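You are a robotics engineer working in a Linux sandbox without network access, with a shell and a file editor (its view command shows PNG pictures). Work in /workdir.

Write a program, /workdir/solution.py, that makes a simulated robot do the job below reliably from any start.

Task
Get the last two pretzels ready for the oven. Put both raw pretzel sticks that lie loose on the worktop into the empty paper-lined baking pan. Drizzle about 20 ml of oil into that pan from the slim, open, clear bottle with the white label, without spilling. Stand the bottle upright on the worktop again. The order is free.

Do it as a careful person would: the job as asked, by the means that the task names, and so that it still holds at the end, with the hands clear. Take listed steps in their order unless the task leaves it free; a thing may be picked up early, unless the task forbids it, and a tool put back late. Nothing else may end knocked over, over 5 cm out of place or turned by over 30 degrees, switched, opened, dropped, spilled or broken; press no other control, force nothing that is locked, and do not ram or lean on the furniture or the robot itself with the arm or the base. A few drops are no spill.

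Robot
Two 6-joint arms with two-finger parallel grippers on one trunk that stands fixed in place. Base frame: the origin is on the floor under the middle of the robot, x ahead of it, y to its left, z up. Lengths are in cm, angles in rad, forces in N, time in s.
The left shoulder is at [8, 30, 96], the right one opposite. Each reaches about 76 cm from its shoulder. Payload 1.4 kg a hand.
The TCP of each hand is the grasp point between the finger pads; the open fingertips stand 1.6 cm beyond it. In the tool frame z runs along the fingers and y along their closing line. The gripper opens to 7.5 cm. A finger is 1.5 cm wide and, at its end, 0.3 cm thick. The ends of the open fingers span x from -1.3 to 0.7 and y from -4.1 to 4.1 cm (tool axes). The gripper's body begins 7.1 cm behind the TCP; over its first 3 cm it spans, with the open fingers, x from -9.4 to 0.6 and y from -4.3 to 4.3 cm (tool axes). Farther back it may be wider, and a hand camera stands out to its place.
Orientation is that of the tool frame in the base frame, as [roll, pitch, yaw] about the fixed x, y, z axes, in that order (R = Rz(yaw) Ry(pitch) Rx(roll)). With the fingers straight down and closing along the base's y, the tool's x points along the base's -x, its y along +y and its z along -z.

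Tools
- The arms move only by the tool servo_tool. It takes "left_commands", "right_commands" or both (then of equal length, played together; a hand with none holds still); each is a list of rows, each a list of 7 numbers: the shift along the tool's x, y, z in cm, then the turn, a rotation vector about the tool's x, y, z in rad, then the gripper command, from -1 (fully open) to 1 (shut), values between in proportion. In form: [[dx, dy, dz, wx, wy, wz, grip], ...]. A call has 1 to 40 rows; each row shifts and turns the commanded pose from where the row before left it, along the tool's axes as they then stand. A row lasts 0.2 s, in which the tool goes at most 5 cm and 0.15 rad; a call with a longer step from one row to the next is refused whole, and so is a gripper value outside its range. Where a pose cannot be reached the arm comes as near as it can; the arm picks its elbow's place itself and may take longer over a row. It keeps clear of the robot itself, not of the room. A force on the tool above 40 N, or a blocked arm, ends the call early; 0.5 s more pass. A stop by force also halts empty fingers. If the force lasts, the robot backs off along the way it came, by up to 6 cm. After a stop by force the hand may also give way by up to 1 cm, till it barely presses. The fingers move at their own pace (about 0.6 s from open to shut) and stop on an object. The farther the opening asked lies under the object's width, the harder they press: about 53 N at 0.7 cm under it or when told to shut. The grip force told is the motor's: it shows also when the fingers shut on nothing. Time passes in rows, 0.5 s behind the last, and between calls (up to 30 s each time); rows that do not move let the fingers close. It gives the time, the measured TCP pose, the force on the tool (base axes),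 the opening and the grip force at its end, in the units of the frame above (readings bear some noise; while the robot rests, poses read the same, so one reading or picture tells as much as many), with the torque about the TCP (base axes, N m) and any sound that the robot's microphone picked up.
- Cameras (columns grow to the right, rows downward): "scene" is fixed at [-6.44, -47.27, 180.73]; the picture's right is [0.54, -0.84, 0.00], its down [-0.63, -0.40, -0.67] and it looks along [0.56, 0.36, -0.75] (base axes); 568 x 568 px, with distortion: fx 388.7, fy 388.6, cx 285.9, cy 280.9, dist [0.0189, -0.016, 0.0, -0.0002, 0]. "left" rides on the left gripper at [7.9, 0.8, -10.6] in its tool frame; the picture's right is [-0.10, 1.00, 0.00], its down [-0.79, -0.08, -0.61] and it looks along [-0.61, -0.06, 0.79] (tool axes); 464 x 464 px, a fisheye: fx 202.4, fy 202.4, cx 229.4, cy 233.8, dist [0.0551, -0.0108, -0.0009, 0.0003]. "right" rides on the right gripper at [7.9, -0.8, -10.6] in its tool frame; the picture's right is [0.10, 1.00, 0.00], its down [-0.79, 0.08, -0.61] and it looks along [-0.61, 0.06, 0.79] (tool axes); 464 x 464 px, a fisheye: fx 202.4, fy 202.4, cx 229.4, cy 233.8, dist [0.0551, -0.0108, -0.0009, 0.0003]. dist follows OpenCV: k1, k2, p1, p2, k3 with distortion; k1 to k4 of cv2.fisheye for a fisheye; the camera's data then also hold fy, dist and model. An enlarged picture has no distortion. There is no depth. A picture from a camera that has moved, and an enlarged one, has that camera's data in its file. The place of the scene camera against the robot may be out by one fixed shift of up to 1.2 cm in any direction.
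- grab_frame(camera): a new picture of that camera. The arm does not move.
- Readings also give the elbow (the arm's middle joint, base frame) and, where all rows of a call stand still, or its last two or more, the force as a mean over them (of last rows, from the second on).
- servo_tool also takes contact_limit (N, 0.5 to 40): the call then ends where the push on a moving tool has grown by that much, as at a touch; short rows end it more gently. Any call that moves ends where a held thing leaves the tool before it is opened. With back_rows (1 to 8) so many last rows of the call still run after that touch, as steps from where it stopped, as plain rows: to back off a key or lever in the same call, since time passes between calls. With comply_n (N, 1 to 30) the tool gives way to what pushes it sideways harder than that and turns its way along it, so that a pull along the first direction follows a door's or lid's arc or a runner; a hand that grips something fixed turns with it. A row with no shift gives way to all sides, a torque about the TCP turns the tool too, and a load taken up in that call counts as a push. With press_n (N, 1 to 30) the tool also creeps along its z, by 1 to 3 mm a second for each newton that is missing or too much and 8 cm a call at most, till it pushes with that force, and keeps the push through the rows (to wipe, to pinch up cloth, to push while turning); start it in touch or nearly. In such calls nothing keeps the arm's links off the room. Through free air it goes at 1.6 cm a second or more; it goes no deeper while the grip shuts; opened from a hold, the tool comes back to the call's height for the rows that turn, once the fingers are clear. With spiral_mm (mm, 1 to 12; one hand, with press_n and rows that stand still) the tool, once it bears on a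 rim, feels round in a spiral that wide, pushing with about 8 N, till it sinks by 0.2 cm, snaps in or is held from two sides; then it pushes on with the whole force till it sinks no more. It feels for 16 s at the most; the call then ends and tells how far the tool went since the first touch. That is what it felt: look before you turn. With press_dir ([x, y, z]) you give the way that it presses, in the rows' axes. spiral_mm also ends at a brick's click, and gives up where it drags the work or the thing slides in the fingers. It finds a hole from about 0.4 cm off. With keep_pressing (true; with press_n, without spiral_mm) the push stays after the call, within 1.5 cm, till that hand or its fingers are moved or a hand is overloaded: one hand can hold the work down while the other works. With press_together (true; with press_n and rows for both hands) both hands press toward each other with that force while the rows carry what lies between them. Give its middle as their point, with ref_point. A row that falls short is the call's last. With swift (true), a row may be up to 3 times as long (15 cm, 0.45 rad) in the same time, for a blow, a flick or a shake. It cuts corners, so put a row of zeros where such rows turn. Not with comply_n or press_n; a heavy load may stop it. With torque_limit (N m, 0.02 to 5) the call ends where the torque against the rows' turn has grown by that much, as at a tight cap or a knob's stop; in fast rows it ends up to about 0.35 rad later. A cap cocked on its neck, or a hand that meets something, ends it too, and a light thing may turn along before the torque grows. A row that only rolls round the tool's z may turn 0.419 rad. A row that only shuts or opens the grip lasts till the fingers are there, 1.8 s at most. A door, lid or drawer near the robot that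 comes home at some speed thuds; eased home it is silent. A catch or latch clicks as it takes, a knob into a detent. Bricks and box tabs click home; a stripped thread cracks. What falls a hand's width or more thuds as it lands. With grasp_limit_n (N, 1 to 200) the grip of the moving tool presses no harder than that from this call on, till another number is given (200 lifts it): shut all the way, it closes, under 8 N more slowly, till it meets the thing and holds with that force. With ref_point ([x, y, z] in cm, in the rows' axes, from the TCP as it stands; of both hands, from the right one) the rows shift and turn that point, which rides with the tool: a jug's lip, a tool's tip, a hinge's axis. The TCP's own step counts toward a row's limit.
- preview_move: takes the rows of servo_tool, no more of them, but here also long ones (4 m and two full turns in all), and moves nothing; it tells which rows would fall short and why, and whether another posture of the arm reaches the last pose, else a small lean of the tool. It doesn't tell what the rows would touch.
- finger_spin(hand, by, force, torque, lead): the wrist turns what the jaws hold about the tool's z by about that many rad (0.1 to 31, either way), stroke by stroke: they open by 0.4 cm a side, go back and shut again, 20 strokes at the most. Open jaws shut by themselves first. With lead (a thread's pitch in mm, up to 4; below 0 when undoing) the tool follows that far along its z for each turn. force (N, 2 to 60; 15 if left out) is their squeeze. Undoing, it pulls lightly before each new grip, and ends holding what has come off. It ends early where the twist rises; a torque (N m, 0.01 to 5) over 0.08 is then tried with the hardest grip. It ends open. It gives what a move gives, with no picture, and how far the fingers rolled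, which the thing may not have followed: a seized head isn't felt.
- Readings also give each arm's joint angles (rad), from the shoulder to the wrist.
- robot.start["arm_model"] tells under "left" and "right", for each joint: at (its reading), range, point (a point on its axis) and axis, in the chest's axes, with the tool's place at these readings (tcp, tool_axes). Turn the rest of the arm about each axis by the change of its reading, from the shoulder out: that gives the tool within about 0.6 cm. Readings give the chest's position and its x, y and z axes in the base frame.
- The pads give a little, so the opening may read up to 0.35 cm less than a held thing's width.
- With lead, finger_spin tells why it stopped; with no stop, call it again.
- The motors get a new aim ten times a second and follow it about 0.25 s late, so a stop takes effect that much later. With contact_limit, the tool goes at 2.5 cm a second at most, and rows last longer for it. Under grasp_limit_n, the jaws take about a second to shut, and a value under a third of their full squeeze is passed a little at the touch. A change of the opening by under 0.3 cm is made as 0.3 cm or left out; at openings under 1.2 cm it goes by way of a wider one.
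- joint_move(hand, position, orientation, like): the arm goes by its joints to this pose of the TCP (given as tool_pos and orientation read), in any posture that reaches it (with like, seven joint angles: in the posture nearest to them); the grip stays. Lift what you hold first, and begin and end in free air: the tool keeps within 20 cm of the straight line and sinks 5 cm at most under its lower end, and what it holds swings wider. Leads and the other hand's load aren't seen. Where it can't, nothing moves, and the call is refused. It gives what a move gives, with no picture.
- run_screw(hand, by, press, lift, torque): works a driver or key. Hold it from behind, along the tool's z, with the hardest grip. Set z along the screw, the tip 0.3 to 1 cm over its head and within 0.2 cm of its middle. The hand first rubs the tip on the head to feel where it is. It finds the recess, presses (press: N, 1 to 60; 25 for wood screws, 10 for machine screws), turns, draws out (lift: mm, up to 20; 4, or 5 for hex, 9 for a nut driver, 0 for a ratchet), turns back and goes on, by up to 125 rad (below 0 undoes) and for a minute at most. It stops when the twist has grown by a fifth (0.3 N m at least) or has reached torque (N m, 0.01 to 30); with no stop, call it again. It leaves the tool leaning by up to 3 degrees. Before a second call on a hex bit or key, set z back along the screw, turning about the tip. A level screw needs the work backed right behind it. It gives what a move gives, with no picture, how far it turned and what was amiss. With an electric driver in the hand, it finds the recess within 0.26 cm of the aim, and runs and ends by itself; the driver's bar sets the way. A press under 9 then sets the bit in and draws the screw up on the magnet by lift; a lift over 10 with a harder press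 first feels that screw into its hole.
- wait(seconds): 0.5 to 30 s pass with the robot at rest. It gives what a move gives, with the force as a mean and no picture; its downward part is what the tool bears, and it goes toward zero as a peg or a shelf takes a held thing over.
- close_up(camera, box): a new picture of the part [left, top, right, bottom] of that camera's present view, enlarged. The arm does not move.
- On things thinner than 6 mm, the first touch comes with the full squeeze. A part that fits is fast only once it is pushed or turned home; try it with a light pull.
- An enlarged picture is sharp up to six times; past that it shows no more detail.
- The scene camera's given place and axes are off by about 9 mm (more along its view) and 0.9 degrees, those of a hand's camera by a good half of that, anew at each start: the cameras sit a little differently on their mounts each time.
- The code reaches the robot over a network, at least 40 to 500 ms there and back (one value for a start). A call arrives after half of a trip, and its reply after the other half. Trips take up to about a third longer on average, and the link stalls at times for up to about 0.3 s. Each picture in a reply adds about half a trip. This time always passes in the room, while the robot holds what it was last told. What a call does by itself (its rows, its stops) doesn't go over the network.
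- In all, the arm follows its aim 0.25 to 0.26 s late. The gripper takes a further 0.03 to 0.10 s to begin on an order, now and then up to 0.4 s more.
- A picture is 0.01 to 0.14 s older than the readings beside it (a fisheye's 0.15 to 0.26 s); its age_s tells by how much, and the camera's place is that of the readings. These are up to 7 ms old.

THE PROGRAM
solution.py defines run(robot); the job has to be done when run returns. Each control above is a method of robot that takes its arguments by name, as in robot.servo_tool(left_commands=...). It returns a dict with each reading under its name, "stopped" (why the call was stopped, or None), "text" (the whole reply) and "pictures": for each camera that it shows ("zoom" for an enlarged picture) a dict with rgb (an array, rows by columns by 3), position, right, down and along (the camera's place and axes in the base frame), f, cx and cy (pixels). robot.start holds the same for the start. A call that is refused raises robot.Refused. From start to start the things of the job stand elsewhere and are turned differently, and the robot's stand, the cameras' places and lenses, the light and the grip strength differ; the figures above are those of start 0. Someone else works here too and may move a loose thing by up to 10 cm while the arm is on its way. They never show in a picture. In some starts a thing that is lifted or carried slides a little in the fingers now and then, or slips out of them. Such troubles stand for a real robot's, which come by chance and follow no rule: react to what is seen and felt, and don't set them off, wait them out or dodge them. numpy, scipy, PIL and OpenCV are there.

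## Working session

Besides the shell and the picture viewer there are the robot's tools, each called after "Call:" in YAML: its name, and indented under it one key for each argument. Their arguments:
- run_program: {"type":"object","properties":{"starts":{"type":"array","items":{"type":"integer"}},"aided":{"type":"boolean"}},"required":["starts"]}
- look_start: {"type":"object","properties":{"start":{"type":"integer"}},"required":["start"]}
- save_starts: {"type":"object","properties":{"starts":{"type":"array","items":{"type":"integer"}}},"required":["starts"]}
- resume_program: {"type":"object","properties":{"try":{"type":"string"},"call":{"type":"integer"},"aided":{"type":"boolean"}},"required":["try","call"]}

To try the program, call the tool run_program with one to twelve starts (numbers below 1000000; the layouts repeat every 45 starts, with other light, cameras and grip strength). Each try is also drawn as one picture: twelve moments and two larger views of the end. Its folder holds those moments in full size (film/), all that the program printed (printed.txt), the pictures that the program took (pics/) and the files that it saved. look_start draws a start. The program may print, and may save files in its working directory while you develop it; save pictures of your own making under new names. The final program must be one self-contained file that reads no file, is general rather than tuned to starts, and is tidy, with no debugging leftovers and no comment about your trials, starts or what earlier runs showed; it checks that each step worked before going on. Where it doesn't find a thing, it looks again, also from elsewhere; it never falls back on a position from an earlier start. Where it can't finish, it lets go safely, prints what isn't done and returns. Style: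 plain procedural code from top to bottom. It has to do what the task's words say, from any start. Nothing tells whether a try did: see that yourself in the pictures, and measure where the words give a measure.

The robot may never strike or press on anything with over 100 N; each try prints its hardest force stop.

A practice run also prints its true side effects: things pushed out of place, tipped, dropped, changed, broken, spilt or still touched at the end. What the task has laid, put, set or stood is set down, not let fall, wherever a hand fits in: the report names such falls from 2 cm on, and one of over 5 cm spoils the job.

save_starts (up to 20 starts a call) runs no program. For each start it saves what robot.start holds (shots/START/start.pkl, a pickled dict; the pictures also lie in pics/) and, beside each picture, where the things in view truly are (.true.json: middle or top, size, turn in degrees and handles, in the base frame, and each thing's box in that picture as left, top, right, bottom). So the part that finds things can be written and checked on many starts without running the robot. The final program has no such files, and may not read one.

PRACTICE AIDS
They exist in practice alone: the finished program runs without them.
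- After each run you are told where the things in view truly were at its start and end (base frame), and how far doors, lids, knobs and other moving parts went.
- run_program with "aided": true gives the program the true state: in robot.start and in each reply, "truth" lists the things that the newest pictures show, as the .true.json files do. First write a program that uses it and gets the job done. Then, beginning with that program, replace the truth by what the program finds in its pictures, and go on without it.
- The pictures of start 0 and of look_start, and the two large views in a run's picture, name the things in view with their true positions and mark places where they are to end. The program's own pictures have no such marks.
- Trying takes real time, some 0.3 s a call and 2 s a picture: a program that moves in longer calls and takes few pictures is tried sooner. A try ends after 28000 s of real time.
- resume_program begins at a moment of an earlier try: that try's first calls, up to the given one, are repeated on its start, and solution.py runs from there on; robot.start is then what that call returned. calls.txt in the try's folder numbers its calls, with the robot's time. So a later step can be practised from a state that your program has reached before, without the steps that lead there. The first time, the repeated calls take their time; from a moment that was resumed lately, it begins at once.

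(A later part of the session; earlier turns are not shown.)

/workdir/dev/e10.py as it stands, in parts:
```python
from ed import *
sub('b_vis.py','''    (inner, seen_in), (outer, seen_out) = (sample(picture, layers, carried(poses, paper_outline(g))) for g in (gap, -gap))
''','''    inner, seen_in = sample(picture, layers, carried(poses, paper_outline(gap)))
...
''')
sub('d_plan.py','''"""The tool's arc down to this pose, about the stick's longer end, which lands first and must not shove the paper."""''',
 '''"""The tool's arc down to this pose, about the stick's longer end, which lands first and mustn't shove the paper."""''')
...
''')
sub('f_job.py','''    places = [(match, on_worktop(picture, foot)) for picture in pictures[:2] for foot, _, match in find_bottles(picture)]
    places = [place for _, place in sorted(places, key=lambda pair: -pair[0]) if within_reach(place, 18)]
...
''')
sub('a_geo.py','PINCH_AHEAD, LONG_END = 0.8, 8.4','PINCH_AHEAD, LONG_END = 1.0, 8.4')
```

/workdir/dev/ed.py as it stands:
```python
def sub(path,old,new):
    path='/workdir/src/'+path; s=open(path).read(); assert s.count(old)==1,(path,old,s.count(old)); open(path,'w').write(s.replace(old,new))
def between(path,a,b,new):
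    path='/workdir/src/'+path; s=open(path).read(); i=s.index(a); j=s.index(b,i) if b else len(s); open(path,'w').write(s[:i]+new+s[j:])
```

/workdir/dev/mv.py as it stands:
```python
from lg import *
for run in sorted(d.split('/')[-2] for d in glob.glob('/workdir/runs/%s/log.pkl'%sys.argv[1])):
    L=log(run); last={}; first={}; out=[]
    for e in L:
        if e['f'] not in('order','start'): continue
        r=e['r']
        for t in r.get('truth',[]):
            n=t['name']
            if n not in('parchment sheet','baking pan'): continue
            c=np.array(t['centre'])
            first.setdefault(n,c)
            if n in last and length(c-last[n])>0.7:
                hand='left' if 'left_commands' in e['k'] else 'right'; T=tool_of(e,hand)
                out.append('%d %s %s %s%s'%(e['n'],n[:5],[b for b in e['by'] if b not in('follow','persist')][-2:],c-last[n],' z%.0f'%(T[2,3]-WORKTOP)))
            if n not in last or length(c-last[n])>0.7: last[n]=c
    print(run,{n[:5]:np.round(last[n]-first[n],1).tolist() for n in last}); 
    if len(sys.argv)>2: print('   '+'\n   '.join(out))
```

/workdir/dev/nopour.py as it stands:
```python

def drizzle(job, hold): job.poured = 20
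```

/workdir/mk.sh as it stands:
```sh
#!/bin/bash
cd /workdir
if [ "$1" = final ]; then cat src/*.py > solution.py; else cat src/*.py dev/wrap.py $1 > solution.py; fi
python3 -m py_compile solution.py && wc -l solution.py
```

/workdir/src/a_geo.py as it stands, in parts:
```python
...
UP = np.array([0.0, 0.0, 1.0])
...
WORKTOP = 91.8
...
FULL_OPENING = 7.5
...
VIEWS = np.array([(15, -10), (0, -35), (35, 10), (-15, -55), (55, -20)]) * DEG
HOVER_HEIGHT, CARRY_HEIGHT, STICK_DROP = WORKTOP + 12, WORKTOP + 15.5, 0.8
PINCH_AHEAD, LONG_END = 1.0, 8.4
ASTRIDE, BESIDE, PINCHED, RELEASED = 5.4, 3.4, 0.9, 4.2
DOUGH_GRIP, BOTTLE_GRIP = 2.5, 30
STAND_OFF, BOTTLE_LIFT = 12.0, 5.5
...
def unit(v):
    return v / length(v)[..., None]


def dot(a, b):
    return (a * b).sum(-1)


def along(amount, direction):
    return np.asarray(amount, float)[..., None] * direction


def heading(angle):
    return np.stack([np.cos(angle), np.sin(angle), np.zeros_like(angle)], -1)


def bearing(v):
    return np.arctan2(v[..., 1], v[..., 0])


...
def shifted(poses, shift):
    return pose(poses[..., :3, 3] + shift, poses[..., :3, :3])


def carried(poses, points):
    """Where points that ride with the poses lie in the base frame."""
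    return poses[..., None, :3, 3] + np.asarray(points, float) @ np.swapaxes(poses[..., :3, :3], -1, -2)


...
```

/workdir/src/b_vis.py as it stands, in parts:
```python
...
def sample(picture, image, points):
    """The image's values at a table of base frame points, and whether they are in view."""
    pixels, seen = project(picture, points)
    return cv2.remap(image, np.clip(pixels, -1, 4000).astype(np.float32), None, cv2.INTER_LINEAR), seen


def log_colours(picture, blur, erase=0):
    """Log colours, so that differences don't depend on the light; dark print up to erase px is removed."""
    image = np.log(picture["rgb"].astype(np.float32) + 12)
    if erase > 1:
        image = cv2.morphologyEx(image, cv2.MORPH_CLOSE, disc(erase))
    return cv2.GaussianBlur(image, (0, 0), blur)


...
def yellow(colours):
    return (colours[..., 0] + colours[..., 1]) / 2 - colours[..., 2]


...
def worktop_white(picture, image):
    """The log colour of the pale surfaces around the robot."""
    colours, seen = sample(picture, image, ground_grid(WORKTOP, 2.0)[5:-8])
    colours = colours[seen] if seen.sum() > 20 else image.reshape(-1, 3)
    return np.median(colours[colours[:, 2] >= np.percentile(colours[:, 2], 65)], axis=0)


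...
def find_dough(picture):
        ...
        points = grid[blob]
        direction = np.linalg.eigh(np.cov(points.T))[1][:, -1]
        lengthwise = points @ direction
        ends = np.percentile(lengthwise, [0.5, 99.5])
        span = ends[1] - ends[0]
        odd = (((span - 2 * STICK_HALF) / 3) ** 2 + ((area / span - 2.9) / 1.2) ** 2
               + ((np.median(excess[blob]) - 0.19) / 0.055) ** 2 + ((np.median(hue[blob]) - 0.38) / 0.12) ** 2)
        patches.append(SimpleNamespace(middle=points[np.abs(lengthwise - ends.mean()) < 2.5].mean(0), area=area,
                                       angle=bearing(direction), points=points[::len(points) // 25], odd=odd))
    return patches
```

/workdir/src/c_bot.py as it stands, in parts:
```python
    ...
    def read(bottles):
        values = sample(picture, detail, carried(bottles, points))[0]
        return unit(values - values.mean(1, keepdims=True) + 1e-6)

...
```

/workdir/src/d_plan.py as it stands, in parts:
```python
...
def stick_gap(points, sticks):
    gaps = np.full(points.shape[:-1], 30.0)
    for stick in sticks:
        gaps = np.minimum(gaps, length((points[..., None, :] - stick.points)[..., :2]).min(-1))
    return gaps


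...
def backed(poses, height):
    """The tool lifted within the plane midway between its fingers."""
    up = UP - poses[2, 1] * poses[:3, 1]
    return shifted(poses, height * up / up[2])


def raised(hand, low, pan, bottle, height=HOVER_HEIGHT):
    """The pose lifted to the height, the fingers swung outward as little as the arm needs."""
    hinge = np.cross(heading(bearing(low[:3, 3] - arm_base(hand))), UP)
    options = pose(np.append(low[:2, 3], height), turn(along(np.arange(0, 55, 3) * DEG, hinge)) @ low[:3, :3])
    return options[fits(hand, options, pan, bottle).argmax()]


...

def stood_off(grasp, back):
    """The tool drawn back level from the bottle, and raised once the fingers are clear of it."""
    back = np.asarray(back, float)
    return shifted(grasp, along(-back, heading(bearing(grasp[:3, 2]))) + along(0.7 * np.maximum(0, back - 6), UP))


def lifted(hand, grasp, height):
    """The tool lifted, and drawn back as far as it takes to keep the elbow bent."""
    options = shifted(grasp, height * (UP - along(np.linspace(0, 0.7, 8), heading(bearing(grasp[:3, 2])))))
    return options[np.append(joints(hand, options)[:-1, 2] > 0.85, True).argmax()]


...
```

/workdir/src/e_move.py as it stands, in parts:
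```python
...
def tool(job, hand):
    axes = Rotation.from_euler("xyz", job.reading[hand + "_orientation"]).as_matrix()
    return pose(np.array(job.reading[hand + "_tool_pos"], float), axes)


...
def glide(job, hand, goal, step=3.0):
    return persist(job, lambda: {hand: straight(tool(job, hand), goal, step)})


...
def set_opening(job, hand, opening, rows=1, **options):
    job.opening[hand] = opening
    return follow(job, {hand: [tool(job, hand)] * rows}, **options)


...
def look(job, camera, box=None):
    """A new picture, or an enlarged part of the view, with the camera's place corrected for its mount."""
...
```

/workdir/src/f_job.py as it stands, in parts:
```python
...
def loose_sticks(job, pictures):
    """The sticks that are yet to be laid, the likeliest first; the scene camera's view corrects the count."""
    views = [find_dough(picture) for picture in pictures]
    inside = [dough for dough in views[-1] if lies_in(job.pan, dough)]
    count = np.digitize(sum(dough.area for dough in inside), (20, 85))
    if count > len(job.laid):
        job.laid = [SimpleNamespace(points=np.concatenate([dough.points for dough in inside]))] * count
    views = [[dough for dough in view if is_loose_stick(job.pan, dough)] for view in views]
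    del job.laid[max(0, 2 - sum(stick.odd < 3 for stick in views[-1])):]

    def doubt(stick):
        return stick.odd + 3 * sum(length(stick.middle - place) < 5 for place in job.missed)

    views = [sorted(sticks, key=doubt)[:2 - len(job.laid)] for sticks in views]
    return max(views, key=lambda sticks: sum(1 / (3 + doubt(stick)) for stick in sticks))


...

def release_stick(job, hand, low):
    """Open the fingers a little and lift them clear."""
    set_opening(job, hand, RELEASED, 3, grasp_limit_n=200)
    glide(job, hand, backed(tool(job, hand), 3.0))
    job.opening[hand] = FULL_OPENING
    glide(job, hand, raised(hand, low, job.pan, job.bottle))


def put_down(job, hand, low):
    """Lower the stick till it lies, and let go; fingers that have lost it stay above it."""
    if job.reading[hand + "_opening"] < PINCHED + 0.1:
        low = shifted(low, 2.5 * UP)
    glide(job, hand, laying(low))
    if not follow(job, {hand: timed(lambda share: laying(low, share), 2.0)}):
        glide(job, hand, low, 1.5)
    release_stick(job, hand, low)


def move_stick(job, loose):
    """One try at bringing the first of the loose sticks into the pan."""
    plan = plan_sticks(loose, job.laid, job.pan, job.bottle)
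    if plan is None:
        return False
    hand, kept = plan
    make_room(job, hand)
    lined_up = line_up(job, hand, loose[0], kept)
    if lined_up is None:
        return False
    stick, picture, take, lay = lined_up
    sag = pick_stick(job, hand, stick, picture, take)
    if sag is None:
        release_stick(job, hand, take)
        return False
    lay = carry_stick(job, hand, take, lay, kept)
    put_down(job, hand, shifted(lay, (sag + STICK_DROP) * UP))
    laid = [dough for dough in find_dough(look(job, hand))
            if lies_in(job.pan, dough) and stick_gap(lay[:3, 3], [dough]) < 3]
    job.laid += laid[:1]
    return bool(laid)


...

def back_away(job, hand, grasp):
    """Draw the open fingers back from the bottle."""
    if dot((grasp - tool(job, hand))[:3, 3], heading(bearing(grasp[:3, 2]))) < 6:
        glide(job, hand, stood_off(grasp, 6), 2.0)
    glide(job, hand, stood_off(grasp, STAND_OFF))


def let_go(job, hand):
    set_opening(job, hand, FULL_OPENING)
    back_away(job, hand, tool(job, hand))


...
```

View /tmp/m.png

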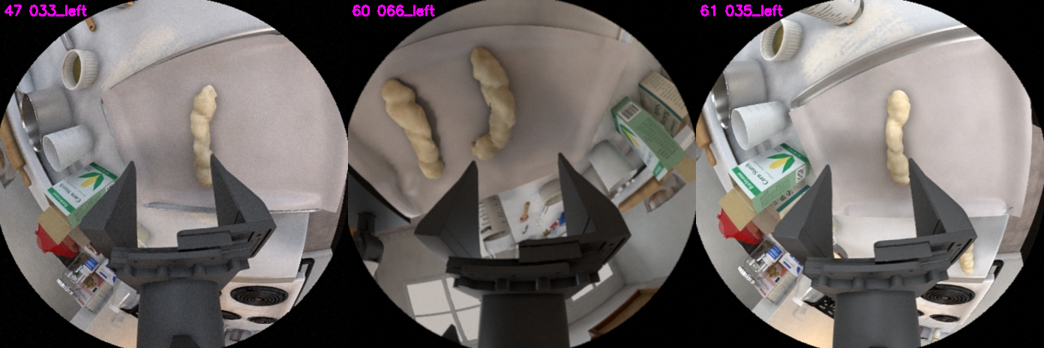

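```bash
cd /workdir/dev; cat > e21.py <<'E'
from ed import *
sub('a_geo.py',"WORKTOP + 12, WORKTOP + 15.5, 0.8","WORKTOP + 12, WORKTOP + 19.5, 0.8")
open('/workdir/src/b_vis.py','w').write(open('/workdir/src/b_vis.py').read()) if 0 else None
sub('b_vis.py',"""angle=bearing(direction), points=points[::len(points) // 25], odd=odd))
    return patches
""","""angle=bearing(direction), points=points[::len(points) // 25], odd=odd))
    return patches


def dough_clings(picture, gripper, place):
    \"\"\"Whether dough reaches from one of the fully open fingertips down toward the place.\"\"\"
    image = log_colours(picture, 1.0)
    tips = carried(gripper, [[0, -3.5, 1.6], [0, 3.5, 1.6]])
    colours, _ = sample(picture, image, tips[:, None] + along(np.linspace(0.5, 3.5, 12), unit(place - tips)[:, None]))
    return (yellow(colours - worktop_white(picture, image)) > 0.11).mean(1).max() > 0.8
""")
between('f_job.py','def release_stick','def put_down','''def release_stick(job, hand, low):
    """Open the fingers a little, lift them clear, and shut them gently to wipe off dough that clings to one."""
    set_opening(job, hand, RELEASED, 3, grasp_limit_n=200)
    glide(job, hand, backed(tool(job, hand), 6.5))
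    for _ in range(3):
        set_opening(job, hand, 0.0, 10, grasp_limit_n=DOUGH_GRIP)
        set_opening(job, hand, FULL_OPENING, 3, grasp_limit_n=200)
        if not dough_clings(look(job, hand), tool(job, hand), low[:3, 3]):
            break
    glide(job, hand, raised(hand, low, job.pan, job.bottle))


''')
sub('f_job.py',"""    count = np.digitize(sum(dough.area for dough in inside), (20, 85))
""","""    area = sum(dough.area for dough in inside)
    count = min(np.digitize(area, (20, 70)), len(job.laid) + len(job.missed))
""")
sub('f_job.py',"""    del job.laid[max(0, 2 - sum(stick.odd < 3 for stick in views[-1])):]
""","""    outside = max(sum(stick.odd < 3 for stick in views[-1]), area < 55)
    del job.laid[max(0, 2 - outside):]
""")
sub('f_job.py',"stick_gap(lay[:3, 3], [dough]) < 3]","stick_gap(lay[:3, 3], [dough]) < 4.5]")
between('d_plan.py','def stood_off','def lifted','''def stood_off(grasp, back):
    """The tool drawn back from the bottle and raised, so that its camera clears flat things on the worktop."""
    up = np.interp(back, [0, 2.5, 6, STAND_OFF], [0, 2, 2, 5.5])
    return shifted(grasp, along(up, UP) - along(back, heading(bearing(grasp[:3, 2]))))


''')
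between('f_job.py','def back_away','def let_go','''def back_away(job, hand, grasp):
    """Draw the open fingers back from the bottle."""
    for back in (2.5, 6.0, STAND_OFF):
        if dot((grasp - tool(job, hand))[:3, 3], heading(bearing(grasp[:3, 2]))) < back:
            glide(job, hand, stood_off(grasp, back), 2.0)


''')
E
python3 e21.py; cat k13.py; cat s2.py | head -30
```

```text
import sys; sys.path.insert(0,'/workdir/dev')
from t10 import *
exec(parts('e','f'))
for s in range(int(sys.argv[1]),45,2):
    P,b,st=world(s); laid=[]; out=''; bad=False
    for n,k in enumerate(st):
        pl=plan_sticks(st[n:],laid,P,b)
        if pl is None: out+=' | NONE'; bad=True; continue
        h,kept=pl; G,D=plan_transfer(h,pinches(h,k,P,b),laid+kept,P,b)
        pts=stick_points(D[:3,3],ang(D)); gap=stick_gap(pts,laid).min()
        laid.append(SimpleNamespace(points=pts))
        A,B=raised(h,G,P,b,CARRY_HEIGHT),raised(h,laying(D),P,b,CARRY_HEIGHT); ro=plan_route(h,A,B,P,b); D=shifted(D,.8*UP)
        way=np.concatenate([straight(G,A),ro,straight(B,laying(D)),timed(lambda s:laying(D,s),2.)]); ok=fits(h,way,P,b,.02)
        out+=' | %s l%.0f>%.0f c%.0f>%.0f e%.2f sw%.0f,%.0f g%.0f%s'%(h[0],lean_of(G)/DEG,lean_of(D)/DEG,np.arcsin(G[2,1])/DEG,np.arcsin(D[2,1])/DEG,joints(h,G)[2],length(turn_between(A,G))/DEG,length(turn_between(B,D))/DEG,gap,'' if ok.all() else ' BAD%d'%(~ok).sum())
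        bad|=(not ok.all()) or abs(G[2,1])>.3 or joints(h,G)[2]<.7 or gap<6
    g=plan_side_grasp(b,P,laid)
    if bad or not g or length(b-arm_base(g[0]))>68: print(s,out,g and '%s d%.0f'%(g[0],length(b-arm_base(g[0]))))
from lg import *
R=[]
for run in sorted(d.split('/')[-2] for d in glob.glob('/workdir/runs/01[5-8]_start*/log.pkl')):
    L=log(run); sticks={}
    for i,e in enumerate(L):
        if e['f']!='loose_sticks': continue
        pan=e['a'][0].pan; fd=[x for x in L[i-3:i] if x['f']=='find_dough']
        S={tuple(np.round(t['centre'])) for x in fd for t in x['truth'] if t['name']=='pretzel stick'}
        U=[]
        for s in S:
            if rim_gap(pan,np.array(s))>-1 and s[2]<96 and s[2]>90 and all(length(np.array(s)-u)>1.8 for u in U): U.append(np.array(s))
        R.append((run,e['n'],len(U),[sum(d.area for d in x['r'] if lies_in(pan,d)) for x in fd]))
for c in (0,1,2):
    A=np.array([r[3] for r in R if r[2]==c]); print(c,len(A)); print(np.percentile(A,[0,5,25,50,75,95,100],axis=0).T)
    m=np.median(A,axis=1); print('median',np.sort(m)[[0,1,2,-3,-2,-1]],'max',np.sort(A.max(1))[[0,1,2,-3,-2,-1]])
for r in R:
    if np.digitize(np.median(r[3]),(20,68))!=r[2]: print(r[0],r[1],r[2],np.round(r[3]))
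```

```bash
cd /workdir/dev; (python3 k13.py 0 > /tmp/k0.txt 2>&1 &  python3 k13.py 1 > /tmp/k1.txt 2>&1; wait); cat /tmp/k0.txt /tmp/k1.txt | cut -c1-170; cd ..; ./mk.sh final; python3 dev/unused.py | head
```

```text
0  | r l36>34 c-12>-5 e0.83 sw18,3 g30 | r l36>34 c-27>2 e0.85 sw15,3 g9 right d58
6  | r l36>39 c-27>-2 e0.81 sw18,6 g30 | l l42>40 c12>-20 e0.81 sw21,6 g8 right d39
10  | r l36>38 c-18>-8 e0.82 sw18,6 g30 | l l36>34 c3>21 e0.87 sw21,6 g9 right d52
14  | r l42>39 c-9>1 e0.83 sw18,3 g30 | r l42>39 c-24>-2 e0.85 sw15,3 g9 right d60
18  | r l36>34 c-12>-3 e0.83 sw18,3 g30 | r l36>34 c-27>-0 e0.85 sw15,0 g9 right d44
30  | r l42>39 c-9>-2 e0.83 sw18,0 g30 | r l36>34 c-27>-3 e0.85 sw15,0 g11 right d46
42  | r l0>1 c9>4 e0.98 sw21,21 g30 | r l36>39 c-18>-3 e0.86 sw18,3 g9 right d54
5  | r l36>34 c-12>-3 e0.83 sw18,3 g30 | r l36>34 c-27>-0 e0.85 sw15,0 g9 right d52
7  | r l42>39 c-9>-4 e0.83 sw18,6 g30 | r l48>39 c-21>3 e0.85 sw15,6 g9 right d52
19  | l l6>6 c0>7 e1.84 sw21,18 g30 | l l12>11 c0>16 e1.39 sw21,15 g9 right d73
27  | r l36>34 c-12>-3 e0.83 sw18,3 g30 | r l36>34 c-27>-0 e0.85 sw15,0 g9 right d62
29  | r l36>39 c-27>-2 e0.81 sw18,6 g30 | l l42>40 c12>-20 e0.81 sw21,6 g8 right d44
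1583 solution.py
unused top ['run']
dups []
long []
```

```bash
cd /workdir; ./mk.sh dev/nopour.py
```

```text
1617 solution.py
```

Call:
run_program:
  starts: [78,81,89,73,67,91,92,93,94,97,98,99]
  aided: true

```text
start 78: the program ran to its end; ended at 178 s after 126 calls; force stops 0; side effects: none; picture: runs/022_start78/film.png
truly, at the start (base frame, cm): pretzel stick middle [44.2, 20.9, 92.8]; baking pan middle [50.9, -10.3, 92.7], turned -98.0 degrees; pretzel stick middle [53.7, 18.7, 92.9]; oil bottle middle [47.2, -40.9, 102.1], turned 110.0 degrees; worktop top [69.0, -59.0, 91.8], turned -90.0 degrees; oil bottle cap middle [52.0, -50.0, 92.5], turned -90.0 degrees; gap cover strip middle [60.1, 35.2, 91.2], turned -90.0 degrees; cutlery drawer middle [57.5, -37.2, 77.0], slid to 0.0 (shut 0.0, open 40.0); utensil drawer middle [57.4, 10.6, 77.0], slid to 0.0 (shut 0.0, open 40.0); parchment sheet middle [51.6, -9.8, 92.7], its own corners [[33.2, 6.2, 93.9], [29.9, -20.3, 94.0], [69.6, -25.9, 94.0], [73.4, 0.6, 94.6]], 100% lying open; pastry brush middle [65.0, -52.0, 92.4], turned -86.0 degrees; ramekin middle [71.0, -35.0, 94.1], turned -90.0 degrees
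truly, at the end (base frame, cm): pretzel stick middle [44.3, -13.2, 93.3]; baking pan middle [50.9, -10.3, 92.7], turned -98.0 degrees; pretzel stick middle [49.3, -3.4, 93.4]; oil bottle middle [48.1, -40.9, 102.1], turned 110.0 degrees; worktop top [69.0, -59.0, 91.8], turned -90.0 degrees; parchment sheet middle [50.2, -10.7, 92.8], its own corners [[33.1, 6.5, 94.3], [28.8, -19.9, 95.4], [67.3, -27.9, 93.7], [72.4, -1.6, 94.4]], 99% lying open; oil bottle cap middle [52.0, -50.0, 92.5], turned -90.0 degrees; gap cover strip middle [60.1, 35.2, 91.2], turned -90.0 degrees
truly, parts that move: cutlery drawer slides from 0 (shut) to 400 (open) mm: 0 at the start, 0 to 0 on the way, 0 at the end; utensil drawer slides from 0 (shut) to 400 (open) mm: 0 at the start, 0 to 0 on the way, 0 at the end; corn starch box flap turns from 0 (shut) to 170 (open) degrees: 100 at the start, 100 to 100 on the way, 100 at the end; baking soda box flap turns from 0 (shut) to 170 (open) degrees: 84 at the start, 84 to 84 on the way, 84 at the end
Sticks laid in the pan: 2. Oil poured: 20.0 ml.
real 772 s

start 81: the program ran to its end; ended at 176 s after 114 calls; force stops 0; side effects: none; picture: runs/022_start81/film.png
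truly, at the start (base frame, cm): pretzel stick middle [44.2, 20.9, 92.8]; baking pan middle [50.6, -13.9, 92.7], turned -89.0 degrees; pretzel stick middle [53.7, 18.7, 92.9]; oil bottle middle [54.7, -39.9, 102.1], turned -102.0 degrees; worktop top [69.0, -59.0, 91.8], turned -90.0 degrees; oil bottle cap middle [52.0, -50.0, 92.5], turned -90.0 degrees; cutlery drawer middle [57.5, -37.2, 77.0], slid to 0.0 (shut 0.0, open 40.0); gap cover strip middle [60.1, 35.2, 91.2], turned -90.0 degrees; parchment sheet middle [51.2, -13.4, 92.7], its own corners [[30.4, -0.7, 93.9], [31.6, -27.4, 93.9], [71.7, -26.2, 94.1], [71.0, 0.6, 94.5]], 100% lying open; utensil drawer middle [57.4, 10.6, 77.0], slid to 0.0 (shut 0.0, open 40.0); pastry brush middle [65.0, -52.0, 92.4], turned -86.0 degrees; ramekin middle [71.0, -35.0, 94.1], turned -90.0 degrees
truly, at the end (base frame, cm): pretzel stick middle [40.2, -14.7, 93.3]; baking pan middle [50.6, -13.9, 92.7], turned -89.0 degrees; pretzel stick middle [49.6, -15.0, 93.5]; oil bottle middle [56.0, -40.0, 102.1], turned -107.0 degrees; worktop top [69.0, -59.0, 91.8], turned -90.0 degrees; parchment sheet middle [50.8, -13.3, 92.9], its own corners [[30.8, -2.5, 95.7], [32.6, -29.2, 94.5], [72.2, -24.0, 94.5], [69.0, 2.6, 94.8]], 97% lying open; oil bottle cap middle [52.0, -50.0, 92.5], turned -90.0 degrees; gap cover strip middle [60.1, 35.2, 91.2], turned -90.0 degrees
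truly, parts that move: cutlery drawer slides from 0 (shut) to 400 (open) mm: 0 at the start, 0 to 0 on the way, 0 at the end; utensil drawer slides from 0 (shut) to 400 (open) mm: 0 at the start, 0 to 0 on the way, 0 at the end; baking soda box flap turns from 0 (shut) to 170 (open) degrees: 84 at the start, 84 to 84 on the way, 84 at the end; corn starch box flap turns from 0 (shut) to 170 (open) degrees: 100 at the start, 100 to 100 on the way, 100 at the end
Sticks laid in the pan: 2. Oil poured: 20.0 ml.
real 801 s

start 89: the program ran to its end; ended at 351 s after 172 calls; force stops 1, the hardest at 40 N; side effects: none; picture: runs/022_start89/film.png
truly, at the start (base frame, cm): pretzel stick middle [39.2, 25.9, 92.8]; baking pan middle [51.0, -3.0, 92.7], turned -90.0 degrees; pretzel stick middle [48.7, 23.7, 92.9]; oil bottle middle [56.6, -26.8, 102.1], turned -1.0 degrees; worktop top [64.0, -54.0, 91.8], turned -90.0 degrees; oil bottle cap middle [47.0, -45.0, 92.5], turned -90.0 degrees; gap cover strip middle [55.1, 40.2, 91.2], turned -90.0 degrees; utensil drawer middle [52.4, 15.6, 77.0], slid to 0.0 (shut 0.0, open 40.0); pastry brush middle [60.0, -47.0, 92.4], turned -86.0 degrees; parchment sheet middle [51.6, -2.4, 92.7], its own corners [[31.3, 10.9, 94.0], [31.5, -15.8, 93.9], [71.7, -15.9, 94.0], [71.7, 10.9, 94.6]], 99% lying open; cutlery drawer middle [52.5, -32.2, 77.0], slid to 0.0 (shut 0.0, open 40.0)
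truly, at the end (base frame, cm): pretzel stick middle [40.0, -0.4, 93.3]; baking pan middle [51.0, -3.0, 92.7], turned -90.0 degrees; pretzel stick middle [51.8, 0.6, 93.5]; oil bottle middle [57.2, -26.5, 102.1], turned 0.0 degrees; worktop top [64.0, -54.0, 91.8], turned -90.0 degrees; oil bottle cap middle [47.0, -45.0, 92.5], turned -90.0 degrees; gap cover strip middle [55.1, 40.2, 91.2], turned -90.0 degrees; parchment sheet middle [48.5, -3.6, 92.9], its own corners [[29.2, 10.3, 95.8], [28.2, -16.5, 95.4], [68.4, -17.4, 93.8], [69.2, 9.3, 92.7]], 99% lying open
truly, parts that move: utensil drawer slides from 0 (shut) to 400 (open) mm: 0 at the start, 0 to 0 on the way, 0 at the end; cutlery drawer slides from 0 (shut) to 400 (open) mm: 0 at the start, 0 to 0 on the way, 0 at the end; right front burner knob turns from 0 (shut) to 290 (open) degrees: 0 at the start, 0 to 0 on the way, 0 at the end; baking soda box flap turns from 0 (shut) to 170 (open) degrees: 84 at the start, 84 to 84 on the way, 84 at the end; corn starch box flap turns from 0 (shut) to 170 (open) degrees: 100 at the start, 100 to 100 on the way, 100 at the end; right rear burner knob turns from 0 (shut) to 290 (open) degrees: 0 at the start, 0 to 0 on the way, 0 at the end
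Sticks laid in the pan: 2. Oil poured: 20.0 ml.
real 971 s

start 73: the program ran to its end; ended at 206 s after 113 calls; force stops 0; side effects: none; picture: runs/022_start73/film.png
truly, at the start (base frame, cm): pretzel stick middle [39.2, 25.9, 92.8]; baking pan middle [45.3, -0.9, 92.7], turned 89.0 degrees; pretzel stick middle [48.7, 23.7, 92.9]; oil bottle middle [55.7, -24.9, 102.1], turned 140.0 degrees; worktop top [64.0, -54.0, 91.8], turned -90.0 degrees; oil bottle cap middle [47.0, -45.0, 92.5], turned -90.0 degrees; gap cover strip middle [55.1, 40.2, 91.2], turned -90.0 degrees; parchment sheet middle [44.7, -1.4, 92.7], its own corners [[64.8, -15.2, 93.9], [65.0, 11.5, 93.9], [24.9, 12.4, 94.0], [24.3, -14.3, 94.6]], 99% lying open; utensil drawer middle [52.4, 15.6, 77.0], slid to 0.0 (shut 0.0, open 40.0); pastry brush middle [60.0, -47.0, 92.4], turned -86.0 degrees; cutlery drawer middle [52.5, -32.2, 77.0], slid to 0.0 (shut 0.0, open 40.0)
truly, at the end (base frame, cm): pretzel stick middle [33.3, -1.9, 93.3]; baking pan middle [45.3, -0.9, 92.7], turned 89.0 degrees; pretzel stick middle [44.1, -2.6, 93.5]; oil bottle middle [56.6, -24.7, 102.1], turned 141.0 degrees; worktop top [64.0, -54.0, 91.8], turned -90.0 degrees; oil bottle cap middle [47.0, -45.0, 92.5], turned -90.0 degrees; parchment sheet middle [43.4, -4.1, 93.3], its own corners [[61.7, -19.4, 97.0], [64.7, 6.9, 93.9], [25.2, 11.4, 94.4], [23.7, -15.2, 97.4]], 92% lying open; gap cover strip middle [55.1, 40.2, 91.2], turned -90.0 degrees
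truly, parts that move: utensil drawer slides from 0 (shut) to 400 (open) mm: 0 at the start, 0 to 0 on the way, 0 at the end; cutlery drawer slides from 0 (shut) to 400 (open) mm: 0 at the start, 0 to 0 on the way, 0 at the end; baking soda box flap turns from 0 (shut) to 170 (open) degrees: 84 at the start, 84 to 84 on the way, 84 at the end; right front burner knob turns from 0 (shut) to 290 (open) degrees: 0 at the start, 0 to 0 on the way, 0 at the end; corn starch box flap turns from 0 (shut) to 170 (open) degrees: 100 at the start, 100 to 100 on the way, 100 at the end
Sticks laid in the pan: 2. Oil poured: 20.0 ml.
real 870 s

start 67: the program ran to its end; ended at 207 s after 128 calls; force stops 0; side effects: none; picture: runs/022_start67/film.png
truly, at the start (base frame, cm): pretzel stick middle [39.2, 25.9, 92.8]; baking pan middle [47.2, -6.7, 92.7], turned 94.0 degrees; pretzel stick middle [48.7, 23.7, 92.9]; oil bottle middle [42.0, -29.0, 102.1], turned -120.0 degrees; worktop top [64.0, -54.0, 91.8], turned -90.0 degrees; oil bottle cap middle [47.0, -45.0, 92.5], turned -90.0 degrees; gap cover strip middle [55.1, 40.2, 91.2], turned -90.0 degrees; utensil drawer middle [52.4, 15.6, 77.0], slid to 0.0 (shut 0.0, open 40.0); pastry brush middle [60.0, -47.0, 92.4], turned -86.0 degrees; cutlery drawer middle [52.5, -32.2, 77.0], slid to 0.0 (shut 0.0, open 40.0); parchment sheet middle [46.7, -7.3, 92.7], its own corners [[67.9, -19.1, 94.0], [65.6, 7.5, 94.0], [25.7, 4.6, 94.0], [27.5, -22.1, 94.6]], 100% lying open
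truly, at the end (base frame, cm): pretzel stick middle [36.6, -8.0, 93.4]; baking pan middle [47.2, -6.7, 92.7], turned 94.0 degrees; pretzel stick middle [53.6, -3.3, 93.4]; oil bottle middle [43.0, -29.1, 102.1], turned -120.0 degrees; worktop top [64.0, -54.0, 91.8], turned -90.0 degrees; oil bottle cap middle [47.0, -45.0, 92.5], turned -90.0 degrees; parchment sheet middle [45.1, -10.6, 93.2], its own corners [[66.6, -21.7, 95.3], [64.1, 4.5, 92.4], [23.9, 0.8, 94.1], [26.3, -25.8, 95.0]], 96% lying open; corn starch box flap middle [80.4, -1.9, 111.2], turned to 100.0 degrees (shut 0.0, open 170.0); pastry brush middle [60.0, -47.0, 92.4], turned -86.0 degrees; ramekin middle [66.0, -30.0, 94.1], turned -90.0 degrees; cutlery drawer middle [52.5, -32.2, 77.0], slid to 0.0 (shut 0.0, open 40.0); corn starch box middle [78.5, -4.2, 100.2], turned -40.0 degrees; baking soda box flap middle [84.6, 5.8, 106.3], turned to 84.0 degrees (shut 0.0, open 170.0)
truly, parts that move: utensil drawer slides from 0 (shut) to 400 (open) mm: 0 at the start, 0 to 0 on the way, 0 at the end; cutlery drawer slides from 0 (shut) to 400 (open) mm: 0 at the start, 0 to 0 on the way, 0 at the end; corn starch box flap turns from 0 (shut) to 170 (open) degrees: 100 at the start, 100 to 100 on the way, 100 at the end; baking soda box flap turns from 0 (shut) to 170 (open) degrees: 84 at the start, 84 to 84 on the way, 84 at the end
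Sticks laid in the pan: 2. Oil poured: 20.0 ml.
real 928 s

start 91: the program ran to its end; ended at 159 s after 117 calls; force stops 1, the hardest at 40 N; side effects: none; picture: runs/022_start91/film.png
truly, at the start (base frame, cm): pretzel stick middle [39.2, 25.9, 92.8]; baking pan middle [46.6, -2.9, 92.7], turned -88.0 degrees; pretzel stick middle [48.7, 23.7, 92.9]; oil bottle middle [45.6, -21.8, 102.1], turned 89.0 degrees; worktop top [64.0, -54.0, 91.8], turned -90.0 degrees; oil bottle cap middle [47.0, -45.0, 92.5], turned -90.0 degrees; gap cover strip middle [55.1, 40.2, 91.2], turned -90.0 degrees; utensil drawer middle [52.4, 15.6, 77.0], slid to 0.0 (shut 0.0, open 40.0); parchment sheet middle [47.2, -2.3, 92.7], its own corners [[26.4, 10.3, 93.9], [27.7, -16.4, 94.0], [67.7, -15.1, 94.0], [66.9, 11.7, 94.6]], 100% lying open; pastry brush middle [60.0, -47.0, 92.4], turned -86.0 degrees; cutlery drawer middle [52.5, -32.2, 77.0], slid to 0.0 (shut 0.0, open 40.0)
truly, at the end (base frame, cm): pretzel stick middle [37.3, -2.2, 93.3]; baking pan middle [46.6, -2.9, 92.7], turned -88.0 degrees; pretzel stick middle [51.0, -3.1, 93.5]; oil bottle middle [46.3, -21.6, 102.1], turned 89.0 degrees; worktop top [64.0, -54.0, 91.8], turned -90.0 degrees; oil bottle cap middle [47.0, -45.0, 92.5], turned -90.0 degrees; gap cover strip middle [55.1, 40.2, 91.2], turned -90.0 degrees; parchment sheet middle [45.9, -5.1, 93.1], its own corners [[24.0, 4.4, 95.8], [28.4, -21.6, 95.4], [68.1, -14.7, 94.1], [63.3, 11.6, 94.0]], 97% lying open
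truly, parts that move: utensil drawer slides from 0 (shut) to 400 (open) mm: 0 at the start, 0 to 0 on the way, 0 at the end; cutlery drawer slides from 0 (shut) to 400 (open) mm: 0 at the start, 0 to 0 on the way, 0 at the end; baking soda box flap turns from 0 (shut) to 170 (open) degrees: 84 at the start, 84 to 84 on the way, 84 at the end; corn starch box flap turns from 0 (shut) to 170 (open) degrees: 100 at the start, 100 to 100 on the way, 100 at the end
Sticks laid in the pan: 2. Oil poured: 20.0 ml.
real 809 s

start 92: the program ran to its end; ended at 196 s after 109 calls; force stops 0; side effects: none; picture: runs/022_start92/film.png
truly, at the start (base frame, cm): pretzel stick middle [39.2, 25.9, 92.8]; baking pan middle [46.7, -5.0, 92.7], turned -97.0 degrees; pretzel stick middle [48.7, 23.7, 92.9]; oil bottle middle [48.8, -36.7, 102.1], turned 169.0 degrees; worktop top [64.0, -54.0, 91.8], turned -90.0 degrees; oil bottle cap middle [47.0, -45.0, 92.5], turned -90.0 degrees; gap cover strip middle [55.1, 40.2, 91.2], turned -90.0 degrees; utensil drawer middle [52.4, 15.6, 77.0], slid to 0.0 (shut 0.0, open 40.0); pastry brush middle [60.0, -47.0, 92.4], turned -86.0 degrees; parchment sheet middle [47.4, -4.5, 92.7], its own corners [[28.8, 11.3, 93.9], [25.8, -15.3, 93.9], [65.6, -20.4, 94.0], [69.0, 6.2, 94.6]], 100% lying open; cutlery drawer middle [52.5, -32.2, 77.0], slid to 0.0 (shut 0.0, open 40.0)
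truly, at the end (base frame, cm): pretzel stick middle [38.5, -5.9, 93.3]; baking pan middle [46.7, -5.0, 92.7], turned -97.0 degrees; pretzel stick middle [56.0, -1.5, 93.5]; oil bottle middle [49.8, -36.8, 102.1], turned 169.0 degrees; worktop top [64.0, -54.0, 91.8], turned -90.0 degrees; oil bottle cap middle [47.0, -45.0, 92.5], turned -90.0 degrees; gap cover strip middle [55.1, 40.2, 91.2], turned -90.0 degrees; parchment sheet middle [47.1, -5.4, 92.7], its own corners [[29.2, 10.6, 94.2], [25.2, -15.9, 93.6], [65.3, -21.4, 93.7], [68.4, 5.2, 94.7]], 99% lying open
truly, parts that move: utensil drawer slides from 0 (shut) to 400 (open) mm: 0 at the start, 0 to 0 on the way, 0 at the end; cutlery drawer slides from 0 (shut) to 400 (open) mm: 0 at the start, 0 to 0 on the way, 0 at the end; corn starch box flap turns from 0 (shut) to 170 (open) degrees: 100 at the start, 100 to 100 on the way, 100 at the end; baking soda box flap turns from 0 (shut) to 170 (open) degrees: 84 at the start, 84 to 84 on the way, 84 at the end
Sticks laid in the pan: 2. Oil poured: 20.0 ml.
real 791 s

start 93: the program ran to its end; ended at 217 s after 117 calls; force stops 0; side effects: none; picture: runs/022_start93/film.png
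truly, at the start (base frame, cm): pretzel stick middle [44.2, 10.9, 92.8]; baking pan middle [56.0, -18.0, 92.7], turned -90.0 degrees; pretzel stick middle [53.7, 8.7, 92.9]; oil bottle middle [57.0, -41.0, 102.1], turned -51.0 degrees; gap cover strip middle [60.1, 25.2, 91.2], turned -90.0 degrees; cutlery drawer middle [57.5, -47.2, 77.0], slid to 0.0 (shut 0.0, open 40.0); parchment sheet middle [56.6, -17.4, 92.7], its own corners [[36.3, -4.1, 94.0], [36.5, -30.8, 93.9], [76.7, -30.9, 94.0], [76.7, -4.1, 94.6]], 99% lying open
truly, at the end (base frame, cm): pretzel stick middle [59.2, -26.6, 93.3]; baking pan middle [56.0, -18.0, 92.7], turned -90.0 degrees; pretzel stick middle [54.2, -17.1, 93.5]; oil bottle middle [58.2, -40.6, 102.1], turned -74.0 degrees; worktop top [69.0, -69.0, 91.8], turned -90.0 degrees; parchment sheet middle [57.7, -16.9, 92.8], its own corners [[37.7, -3.5, 94.4], [37.3, -30.2, 92.8], [77.4, -30.4, 94.7], [77.9, -3.6, 95.1]], 99% lying open; hood light switch middle [53.6, 44.1, 151.4], turned to 10.0 degrees (shut -10.0, open 10.0); gap cover strip middle [60.1, 25.2, 91.2], turned -90.0 degrees
truly, parts that move: cutlery drawer slides from 0 (shut) to 400 (open) mm: 0 at the start, 0 to 0 on the way, 0 at the end; hood light switch turns from -10 (shut) to 10 (open) degrees: 10 at the start, 10 to 10 on the way, 10 at the end; utensil drawer slides from 0 (shut) to 400 (open) mm: 0 at the start, 0 to 0 on the way, 0 at the end; baking soda box flap turns from 0 (shut) to 170 (open) degrees: 84 at the start, 84 to 84 on the way, 84 at the end; corn starch box flap turns from 0 (shut) to 170 (open) degrees: 100 at the start, 100 to 100 on the way, 100 at the end; right front burner knob turns from 0 (shut) to 290 (open)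 degrees: 0 at the start, 0 to 0 on the way, 0 at the end
Sticks laid in the pan: 2. Oil poured: 20.0 ml.
real 876 s

start 94: the program ran to its end; ended at 251 s after 138 calls; force stops 0; side effects: none; picture: runs/022_start94/film.png
truly, at the start (base frame, cm): pretzel stick middle [39.2, 25.9, 92.8]; baking pan middle [47.9, -0.1, 92.7], turned 87.0 degrees; pretzel stick middle [48.7, 23.7, 92.9]; oil bottle middle [36.1, -25.7, 102.1], turned -151.0 degrees; worktop top [64.0, -54.0, 91.8], turned -90.0 degrees; oil bottle cap middle [47.0, -45.0, 92.5], turned -90.0 degrees; gap cover strip middle [55.1, 40.2, 91.2], turned -90.0 degrees; parchment sheet middle [47.3, -0.6, 92.7], its own corners [[66.9, -14.9, 94.1], [68.0, 11.7, 93.9], [27.9, 13.8, 94.0], [26.5, -12.9, 94.6]], 100% lying open; utensil drawer middle [52.4, 15.6, 77.0], slid to 0.0 (shut 0.0, open 40.0); pastry brush middle [60.0, -47.0, 92.4], turned -86.0 degrees; cutlery drawer middle [52.5, -32.2, 77.0], slid to 0.0 (shut 0.0, open 40.0)
truly, at the end (base frame, cm): pretzel stick middle [37.7, 0.5, 93.3]; baking pan middle [47.9, -0.1, 92.7], turned 87.0 degrees; pretzel stick middle [46.6, 0.5, 93.4]; oil bottle middle [37.1, -25.7, 102.1], turned -151.0 degrees; worktop top [64.0, -54.0, 91.8], turned -90.0 degrees; oil bottle cap middle [47.0, -45.0, 92.5], turned -90.0 degrees; gap cover strip middle [55.1, 40.2, 91.2], turned -90.0 degrees; parchment sheet middle [47.0, -0.3, 92.7], its own corners [[66.7, -14.0, 94.2], [67.5, 12.8, 93.7], [27.1, 13.3, 93.9], [26.7, -13.4, 94.5]], 100% lying open
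truly, parts that move: utensil drawer slides from 0 (shut) to 400 (open) mm: 0 at the start, 0 to 0 on the way, 0 at the end; cutlery drawer slides from 0 (shut) to 400 (open) mm: 0 at the start, 0 to 0 on the way, 0 at the end; right front burner knob turns from 0 (shut) to 290 (open) degrees: 0 at the start, 0 to 0 on the way, 0 at the end; corn starch box flap turns from 0 (shut) to 170 (open) degrees: 100 at the start, 100 to 100 on the way, 100 at the end; baking soda box flap turns from 0 (shut) to 170 (open) degrees: 84 at the start, 84 to 84 on the way, 84 at the end
Sticks laid in the pan: 2. Oil poured: 20.0 ml.
real 967 s

start 97: the program ran to its end; ended at 200 s after 119 calls; force stops 0; side effects: none; picture: runs/022_start97/film.png
truly, at the start (base frame, cm): pretzel stick middle [49.2, 5.9, 92.8]; baking pan middle [59.2, -28.2, 92.7], turned -91.0 degrees; pretzel stick middle [58.7, 3.7, 92.9]; oil bottle middle [50.8, -56.9, 102.1], turned -54.0 degrees; worktop top [74.0, -74.0, 91.8], turned -90.0 degrees; parchment sheet middle [59.8, -27.7, 92.7], its own corners [[39.7, -13.9, 93.9], [39.5, -40.6, 94.0], [79.5, -41.5, 94.0], [80.3, -14.8, 94.6]], 100% lying open; gap cover strip middle [65.1, 20.2, 91.2], turned -90.0 degrees; cutlery drawer middle [62.5, -52.2, 77.0], slid to 0.0 (shut 0.0, open 40.0); oil bottle cap middle [57.0, -65.0, 92.5], turned -90.0 degrees; oven door middle [39.9, 59.6, 57.2], turned to -0.0 degrees (shut 0.0, open 88.0)
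truly, at the end (base frame, cm): pretzel stick middle [61.1, -26.1, 93.3]; baking pan middle [59.2, -28.2, 92.7], turned -91.0 degrees; pretzel stick middle [60.0, -35.4, 93.5]; oil bottle middle [51.4, -57.3, 102.1], turned -54.0 degrees; worktop top [74.0, -74.0, 91.8], turned -90.0 degrees; parchment sheet middle [57.6, -26.8, 92.9], its own corners [[39.2, -10.8, 94.8], [36.4, -37.4, 95.8], [75.8, -42.8, 93.7], [79.2, -16.2, 94.1]], 100% lying open
truly, parts that move: cutlery drawer slides from 0 (shut) to 400 (open) mm: 0 at the start, 0 to 0 on the way, 0 at the end; oven door turns from 0 (shut) to 88 (open) degrees: -0 at the start, -0 to -0 on the way, -0 at the end; utensil drawer slides from 0 (shut) to 400 (open) mm: 0 at the start, 0 to 0 on the way, 0 at the end; corn starch box flap turns from 0 (shut) to 170 (open) degrees: 100 at the start, 100 to 100 on the way, 100 at the end; baking soda box flap turns from 0 (shut) to 170 (open) degrees: 84 at the start, 84 to 84 on the way, 84 at the end; right front burner knob turns from 0 (shut) to 290 (open) degrees: 0 at the start, 0 to 0 on the way, 0 at the end
Sticks laid in the pan: 2. Oil poured: 20.0 ml.
real 831 s

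start 98: the program ran to its end; ended at 404 s after 263 calls; force stops 0; side effects: none; picture: runs/022_start98/film.png
truly, at the start (base frame, cm): pretzel stick middle [44.2, -9.1, 92.8]; baking pan middle [52.2, -39.2, 92.7], turned 82.0 degrees; pretzel stick middle [53.7, -11.3, 92.9]; oil bottle middle [41.2, -63.3, 102.1], turned -39.0 degrees; worktop top [69.0, -89.0, 91.8], turned -90.0 degrees; parchment sheet middle [51.5, -39.7, 92.7], its own corners [[69.8, -55.7, 93.9], [73.2, -29.2, 94.0], [33.6, -23.5, 94.0], [29.7, -50.0, 94.6]], 100% lying open; gap cover strip middle [60.1, 5.2, 91.2], turned -90.0 degrees
truly, at the end (base frame, cm): pretzel stick middle [40.7, -38.8, 93.3]; baking pan middle [52.2, -39.2, 92.7], turned 82.0 degrees; pretzel stick middle [56.5, -29.2, 93.7]; oil bottle middle [42.1, -63.9, 102.1], turned -48.0 degrees; worktop top [69.0, -89.0, 91.8], turned -90.0 degrees; parchment sheet middle [50.3, -40.2, 92.8], its own corners [[69.2, -55.6, 93.9], [71.9, -29.1, 92.2], [32.4, -24.8, 95.0], [28.9, -51.3, 94.9]], 98% lying open; hood fan switch middle [53.6, 30.6, 151.4], turned to -10.0 degrees (shut -10.0, open 10.0); hood light switch middle [53.6, 24.1, 151.4], turned to 10.0 degrees (shut -10.0, open 10.0)
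truly, parts that move: hood fan switch turns from -10 (shut) to 10 (open) degrees: -10 at the start, -10 to -10 on the way, -10 at the end; hood light switch turns from -10 (shut) to 10 (open) degrees: 10 at the start, 10 to 10 on the way, 10 at the end; utensil drawer slides from 0 (shut) to 400 (open) mm: 0 at the start, 0 to 0 on the way, 0 at the end; corn starch box flap turns from 0 (shut) to 170 (open) degrees: 100 at the start, 100 to 100 on the way, 100 at the end; cutlery drawer slides from 0 (shut) to 400 (open) mm: 0 at the start, 0 to 0 on the way, 0 at the end; right front burner knob turns from 0 (shut) to 290 (open) degrees: 0 at the start, 0 to 0 on the way, 0 at the end; baking soda box flap turns from 0 (shut) to 170 (open) degrees: 84 at the start, 84 to 84 on the way, 84 at the end
Sticks laid in the pan: 2. Oil poured: 20.0 ml.
real 1177 s

start 99: the program ran to its end; ended at 162 s after 109 calls; force stops 0; side effects: none; picture: runs/022_start99/film.png
truly, at the start (base frame, cm): pretzel stick middle [44.2, 20.9, 92.8]; baking pan middle [54.2, -6.7, 92.7], turned 85.0 degrees; pretzel stick middle [53.7, 18.7, 92.9]; oil bottle middle [57.1, -38.3, 102.1], turned -68.0 degrees; worktop top [69.0, -59.0, 91.8], turned -90.0 degrees; oil bottle cap middle [52.0, -50.0, 92.5], turned -90.0 degrees; cutlery drawer middle [57.5, -37.2, 77.0], slid to 0.0 (shut 0.0, open 40.0); gap cover strip middle [60.1, 35.2, 91.2], turned -90.0 degrees; utensil drawer middle [57.4, 10.6, 77.0], slid to 0.0 (shut 0.0, open 40.0); pastry brush middle [65.0, -52.0, 92.4], turned -86.0 degrees; parchment sheet middle [53.6, -7.2, 92.7], its own corners [[72.7, -22.2, 94.1], [74.7, 4.4, 93.9], [34.8, 7.9, 94.0], [32.3, -18.7, 94.6]],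 99% lying open; ramekin middle [71.0, -35.0, 94.1], turned -90.0 degrees
truly, at the end (base frame, cm): pretzel stick middle [48.0, -9.6, 93.4]; baking pan middle [54.2, -6.7, 92.7], turned 85.0 degrees; pretzel stick middle [55.5, -0.5, 93.4]; oil bottle middle [57.8, -38.6, 102.1], turned -69.0 degrees; worktop top [69.0, -59.0, 91.8], turned -90.0 degrees; oil bottle cap middle [52.0, -50.0, 92.5], turned -90.0 degrees; gap cover strip middle [60.1, 35.2, 91.2], turned -90.0 degrees; parchment sheet middle [53.2, -7.0, 92.7], its own corners [[72.3, -22.2, 93.9], [74.4, 4.4, 93.8], [34.5, 8.2, 94.2], [32.0, -18.5, 94.8]], 99% lying open
truly, parts that move: cutlery drawer slides from 0 (shut) to 400 (open) mm: 0 at the start, 0 to 0 on the way, 0 at the end; utensil drawer slides from 0 (shut) to 400 (open) mm: 0 at the start, 0 to 0 on the way, 0 at the end; corn starch box flap turns from 0 (shut) to 170 (open) degrees: 100 at the start, 100 to 100 on the way, 100 at the end; right front burner knob turns from 0 (shut) to 290 (open) degrees: 0 at the start, 0 to 0 on the way, 0 at the end; baking soda box flap turns from 0 (shut) to 170 (open) degrees: 84 at the start, 84 to 84 on the way, 84 at the end
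Sticks laid in the pan: 2. Oil poured: 20.0 ml.
real 756 s
```

```bash
cd /workdir/dev; python3 mv.py '022*' v | cut -c1-200 | head -30; cat q1.py; grep -n -i "stop" ../runs/022_start89/calls.txt ../runs/022_start91/calls.txt | cut -c1-260 | head
```

```text
022_start67 {'bakin': [0.0, 0.0, 0.0], 'parch': [-1.8, -3.1, 0.5]}
   25 parch ['move_stick', 'put_down'] [-0.9 -2.   0.3] z4
   27 parch ['release_stick', 'glide'] [ 1.7 -0.2  0.1] z8
   28 parch ['release_stick', 'set_opening'] [-1.4 -0.6  0. ] z9
   29 parch ['release_stick', 'set_opening'] [-1.2 -0.3  0.1] z8
022_start73 {'bakin': [0.0, 0.0, 0.0], 'parch': [-1.1, -2.7, 0.7]}
   26 parch ['move_stick', 'put_down'] [-0.7 -1.1  0.1] z3
   56 parch ['move_stick', 'put_down'] [-0.4 -1.6  0.6] z2
022_start78 {'bakin': [0.0, 0.0, 0.0], 'parch': [-1.6, -0.5, 0.1]}
   24 parch ['move_stick', 'put_down'] [-1.6 -0.5  0.1] z4
022_start81 {'bakin': [0.0, 0.0, 0.0], 'parch': [-0.4, 0.1, 0.3]}
   24 parch ['move_stick', 'put_down'] [-0.3 -1.   0.1] z3
   55 parch ['put_down', 'glide'] [-0.1  1.1  0.2] z4
022_start89 {'bakin': [0.0, 0.0, 0.0], 'parch': [-3.3, -1.1, 0.2]}
   73 parch ['move_stick', 'put_down'] [-2.  -1.7  0.2] z4
   115 parch ['move_stick', 'put_down'] [-0.1  1.1  0. ] z5
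   118 parch ['release_stick', 'set_opening'] [-1.2 -0.5  0. ] z5
022_start91 {'bakin': [0.0, 0.0, 0.0], 'parch': [-1.2, -2.8, 0.4]}
   25 parch ['put_down', 'glide'] [-1.9  1.5  0.3] z9
   26 parch ['move_stick', 'put_down'] [ 2.2 -2.4 -0.2] z6
   58 parch ['move_stick', 'put_down'] [-1.5 -1.9  0.3] z4
022_start92 {'bakin': [0.0, 0.0, 0.0], 'parch': [-0.3, -1.0, 0.1]}
   24 parch ['move_stick', 'put_down'] [-0.9 -0.5  0. ] z4
   54 parch ['move_stick', 'put_down'] [ 0.6 -0.5  0.1] z4
022_start93 {'bakin': [0.0, 0.0, 0.0], 'parch': [1.1, 0.5, 0.1]}
   28 parch ['move_stick', 'put_down'] [1.1 0.5 0.1] z5
022_start94 {'bakin': [0.0, 0.0, 0.0], 'parch': [0.0, 0.0, 0.0]}
   
022_start97 {'bakin': [0.0, 0.0, 0.0], 'parch': [-2.2, 0.9, 0.3]}
   24 parch ['move_stick', 'put_down'] [-1.5  0.7  0.1] z4
from lg import *
L=log(sys.argv[1]); lo,hi=int(sys.argv[2]),int(sys.argv[3])
for e in L:
    if e['f']=='order' and lo<=e['n']<=hi:
        k,r=e['k'],e['r']; hand='left' if 'left_commands' in k else 'right'; T=tool_of(e,hand)
        P=[t for t in r.get('truth',[]) if t['name']=='parchment sheet']; S=[t for t in r.get('truth',[]) if t['name']=='pretzel stick']
        s=''
        if S:
            t=min(S,key=lambda t:length(T[:3,3]-t['centre'])); c=np.array(t['corners'])-[0,0,WORKTOP]; s=str(c.round(1).tolist())
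        print(e['n'],[b for b in e['by'] if b not in('follow','persist')][-2:],len(k.get(hand+'_commands',[])),T[:3,3]-[0,0,WORKTOP],'l%.0f c%.0f'%(lean_of(T)/DEG,np.arcsin(T[2,1])/DEG),P and P[0]['centre'],s)
```

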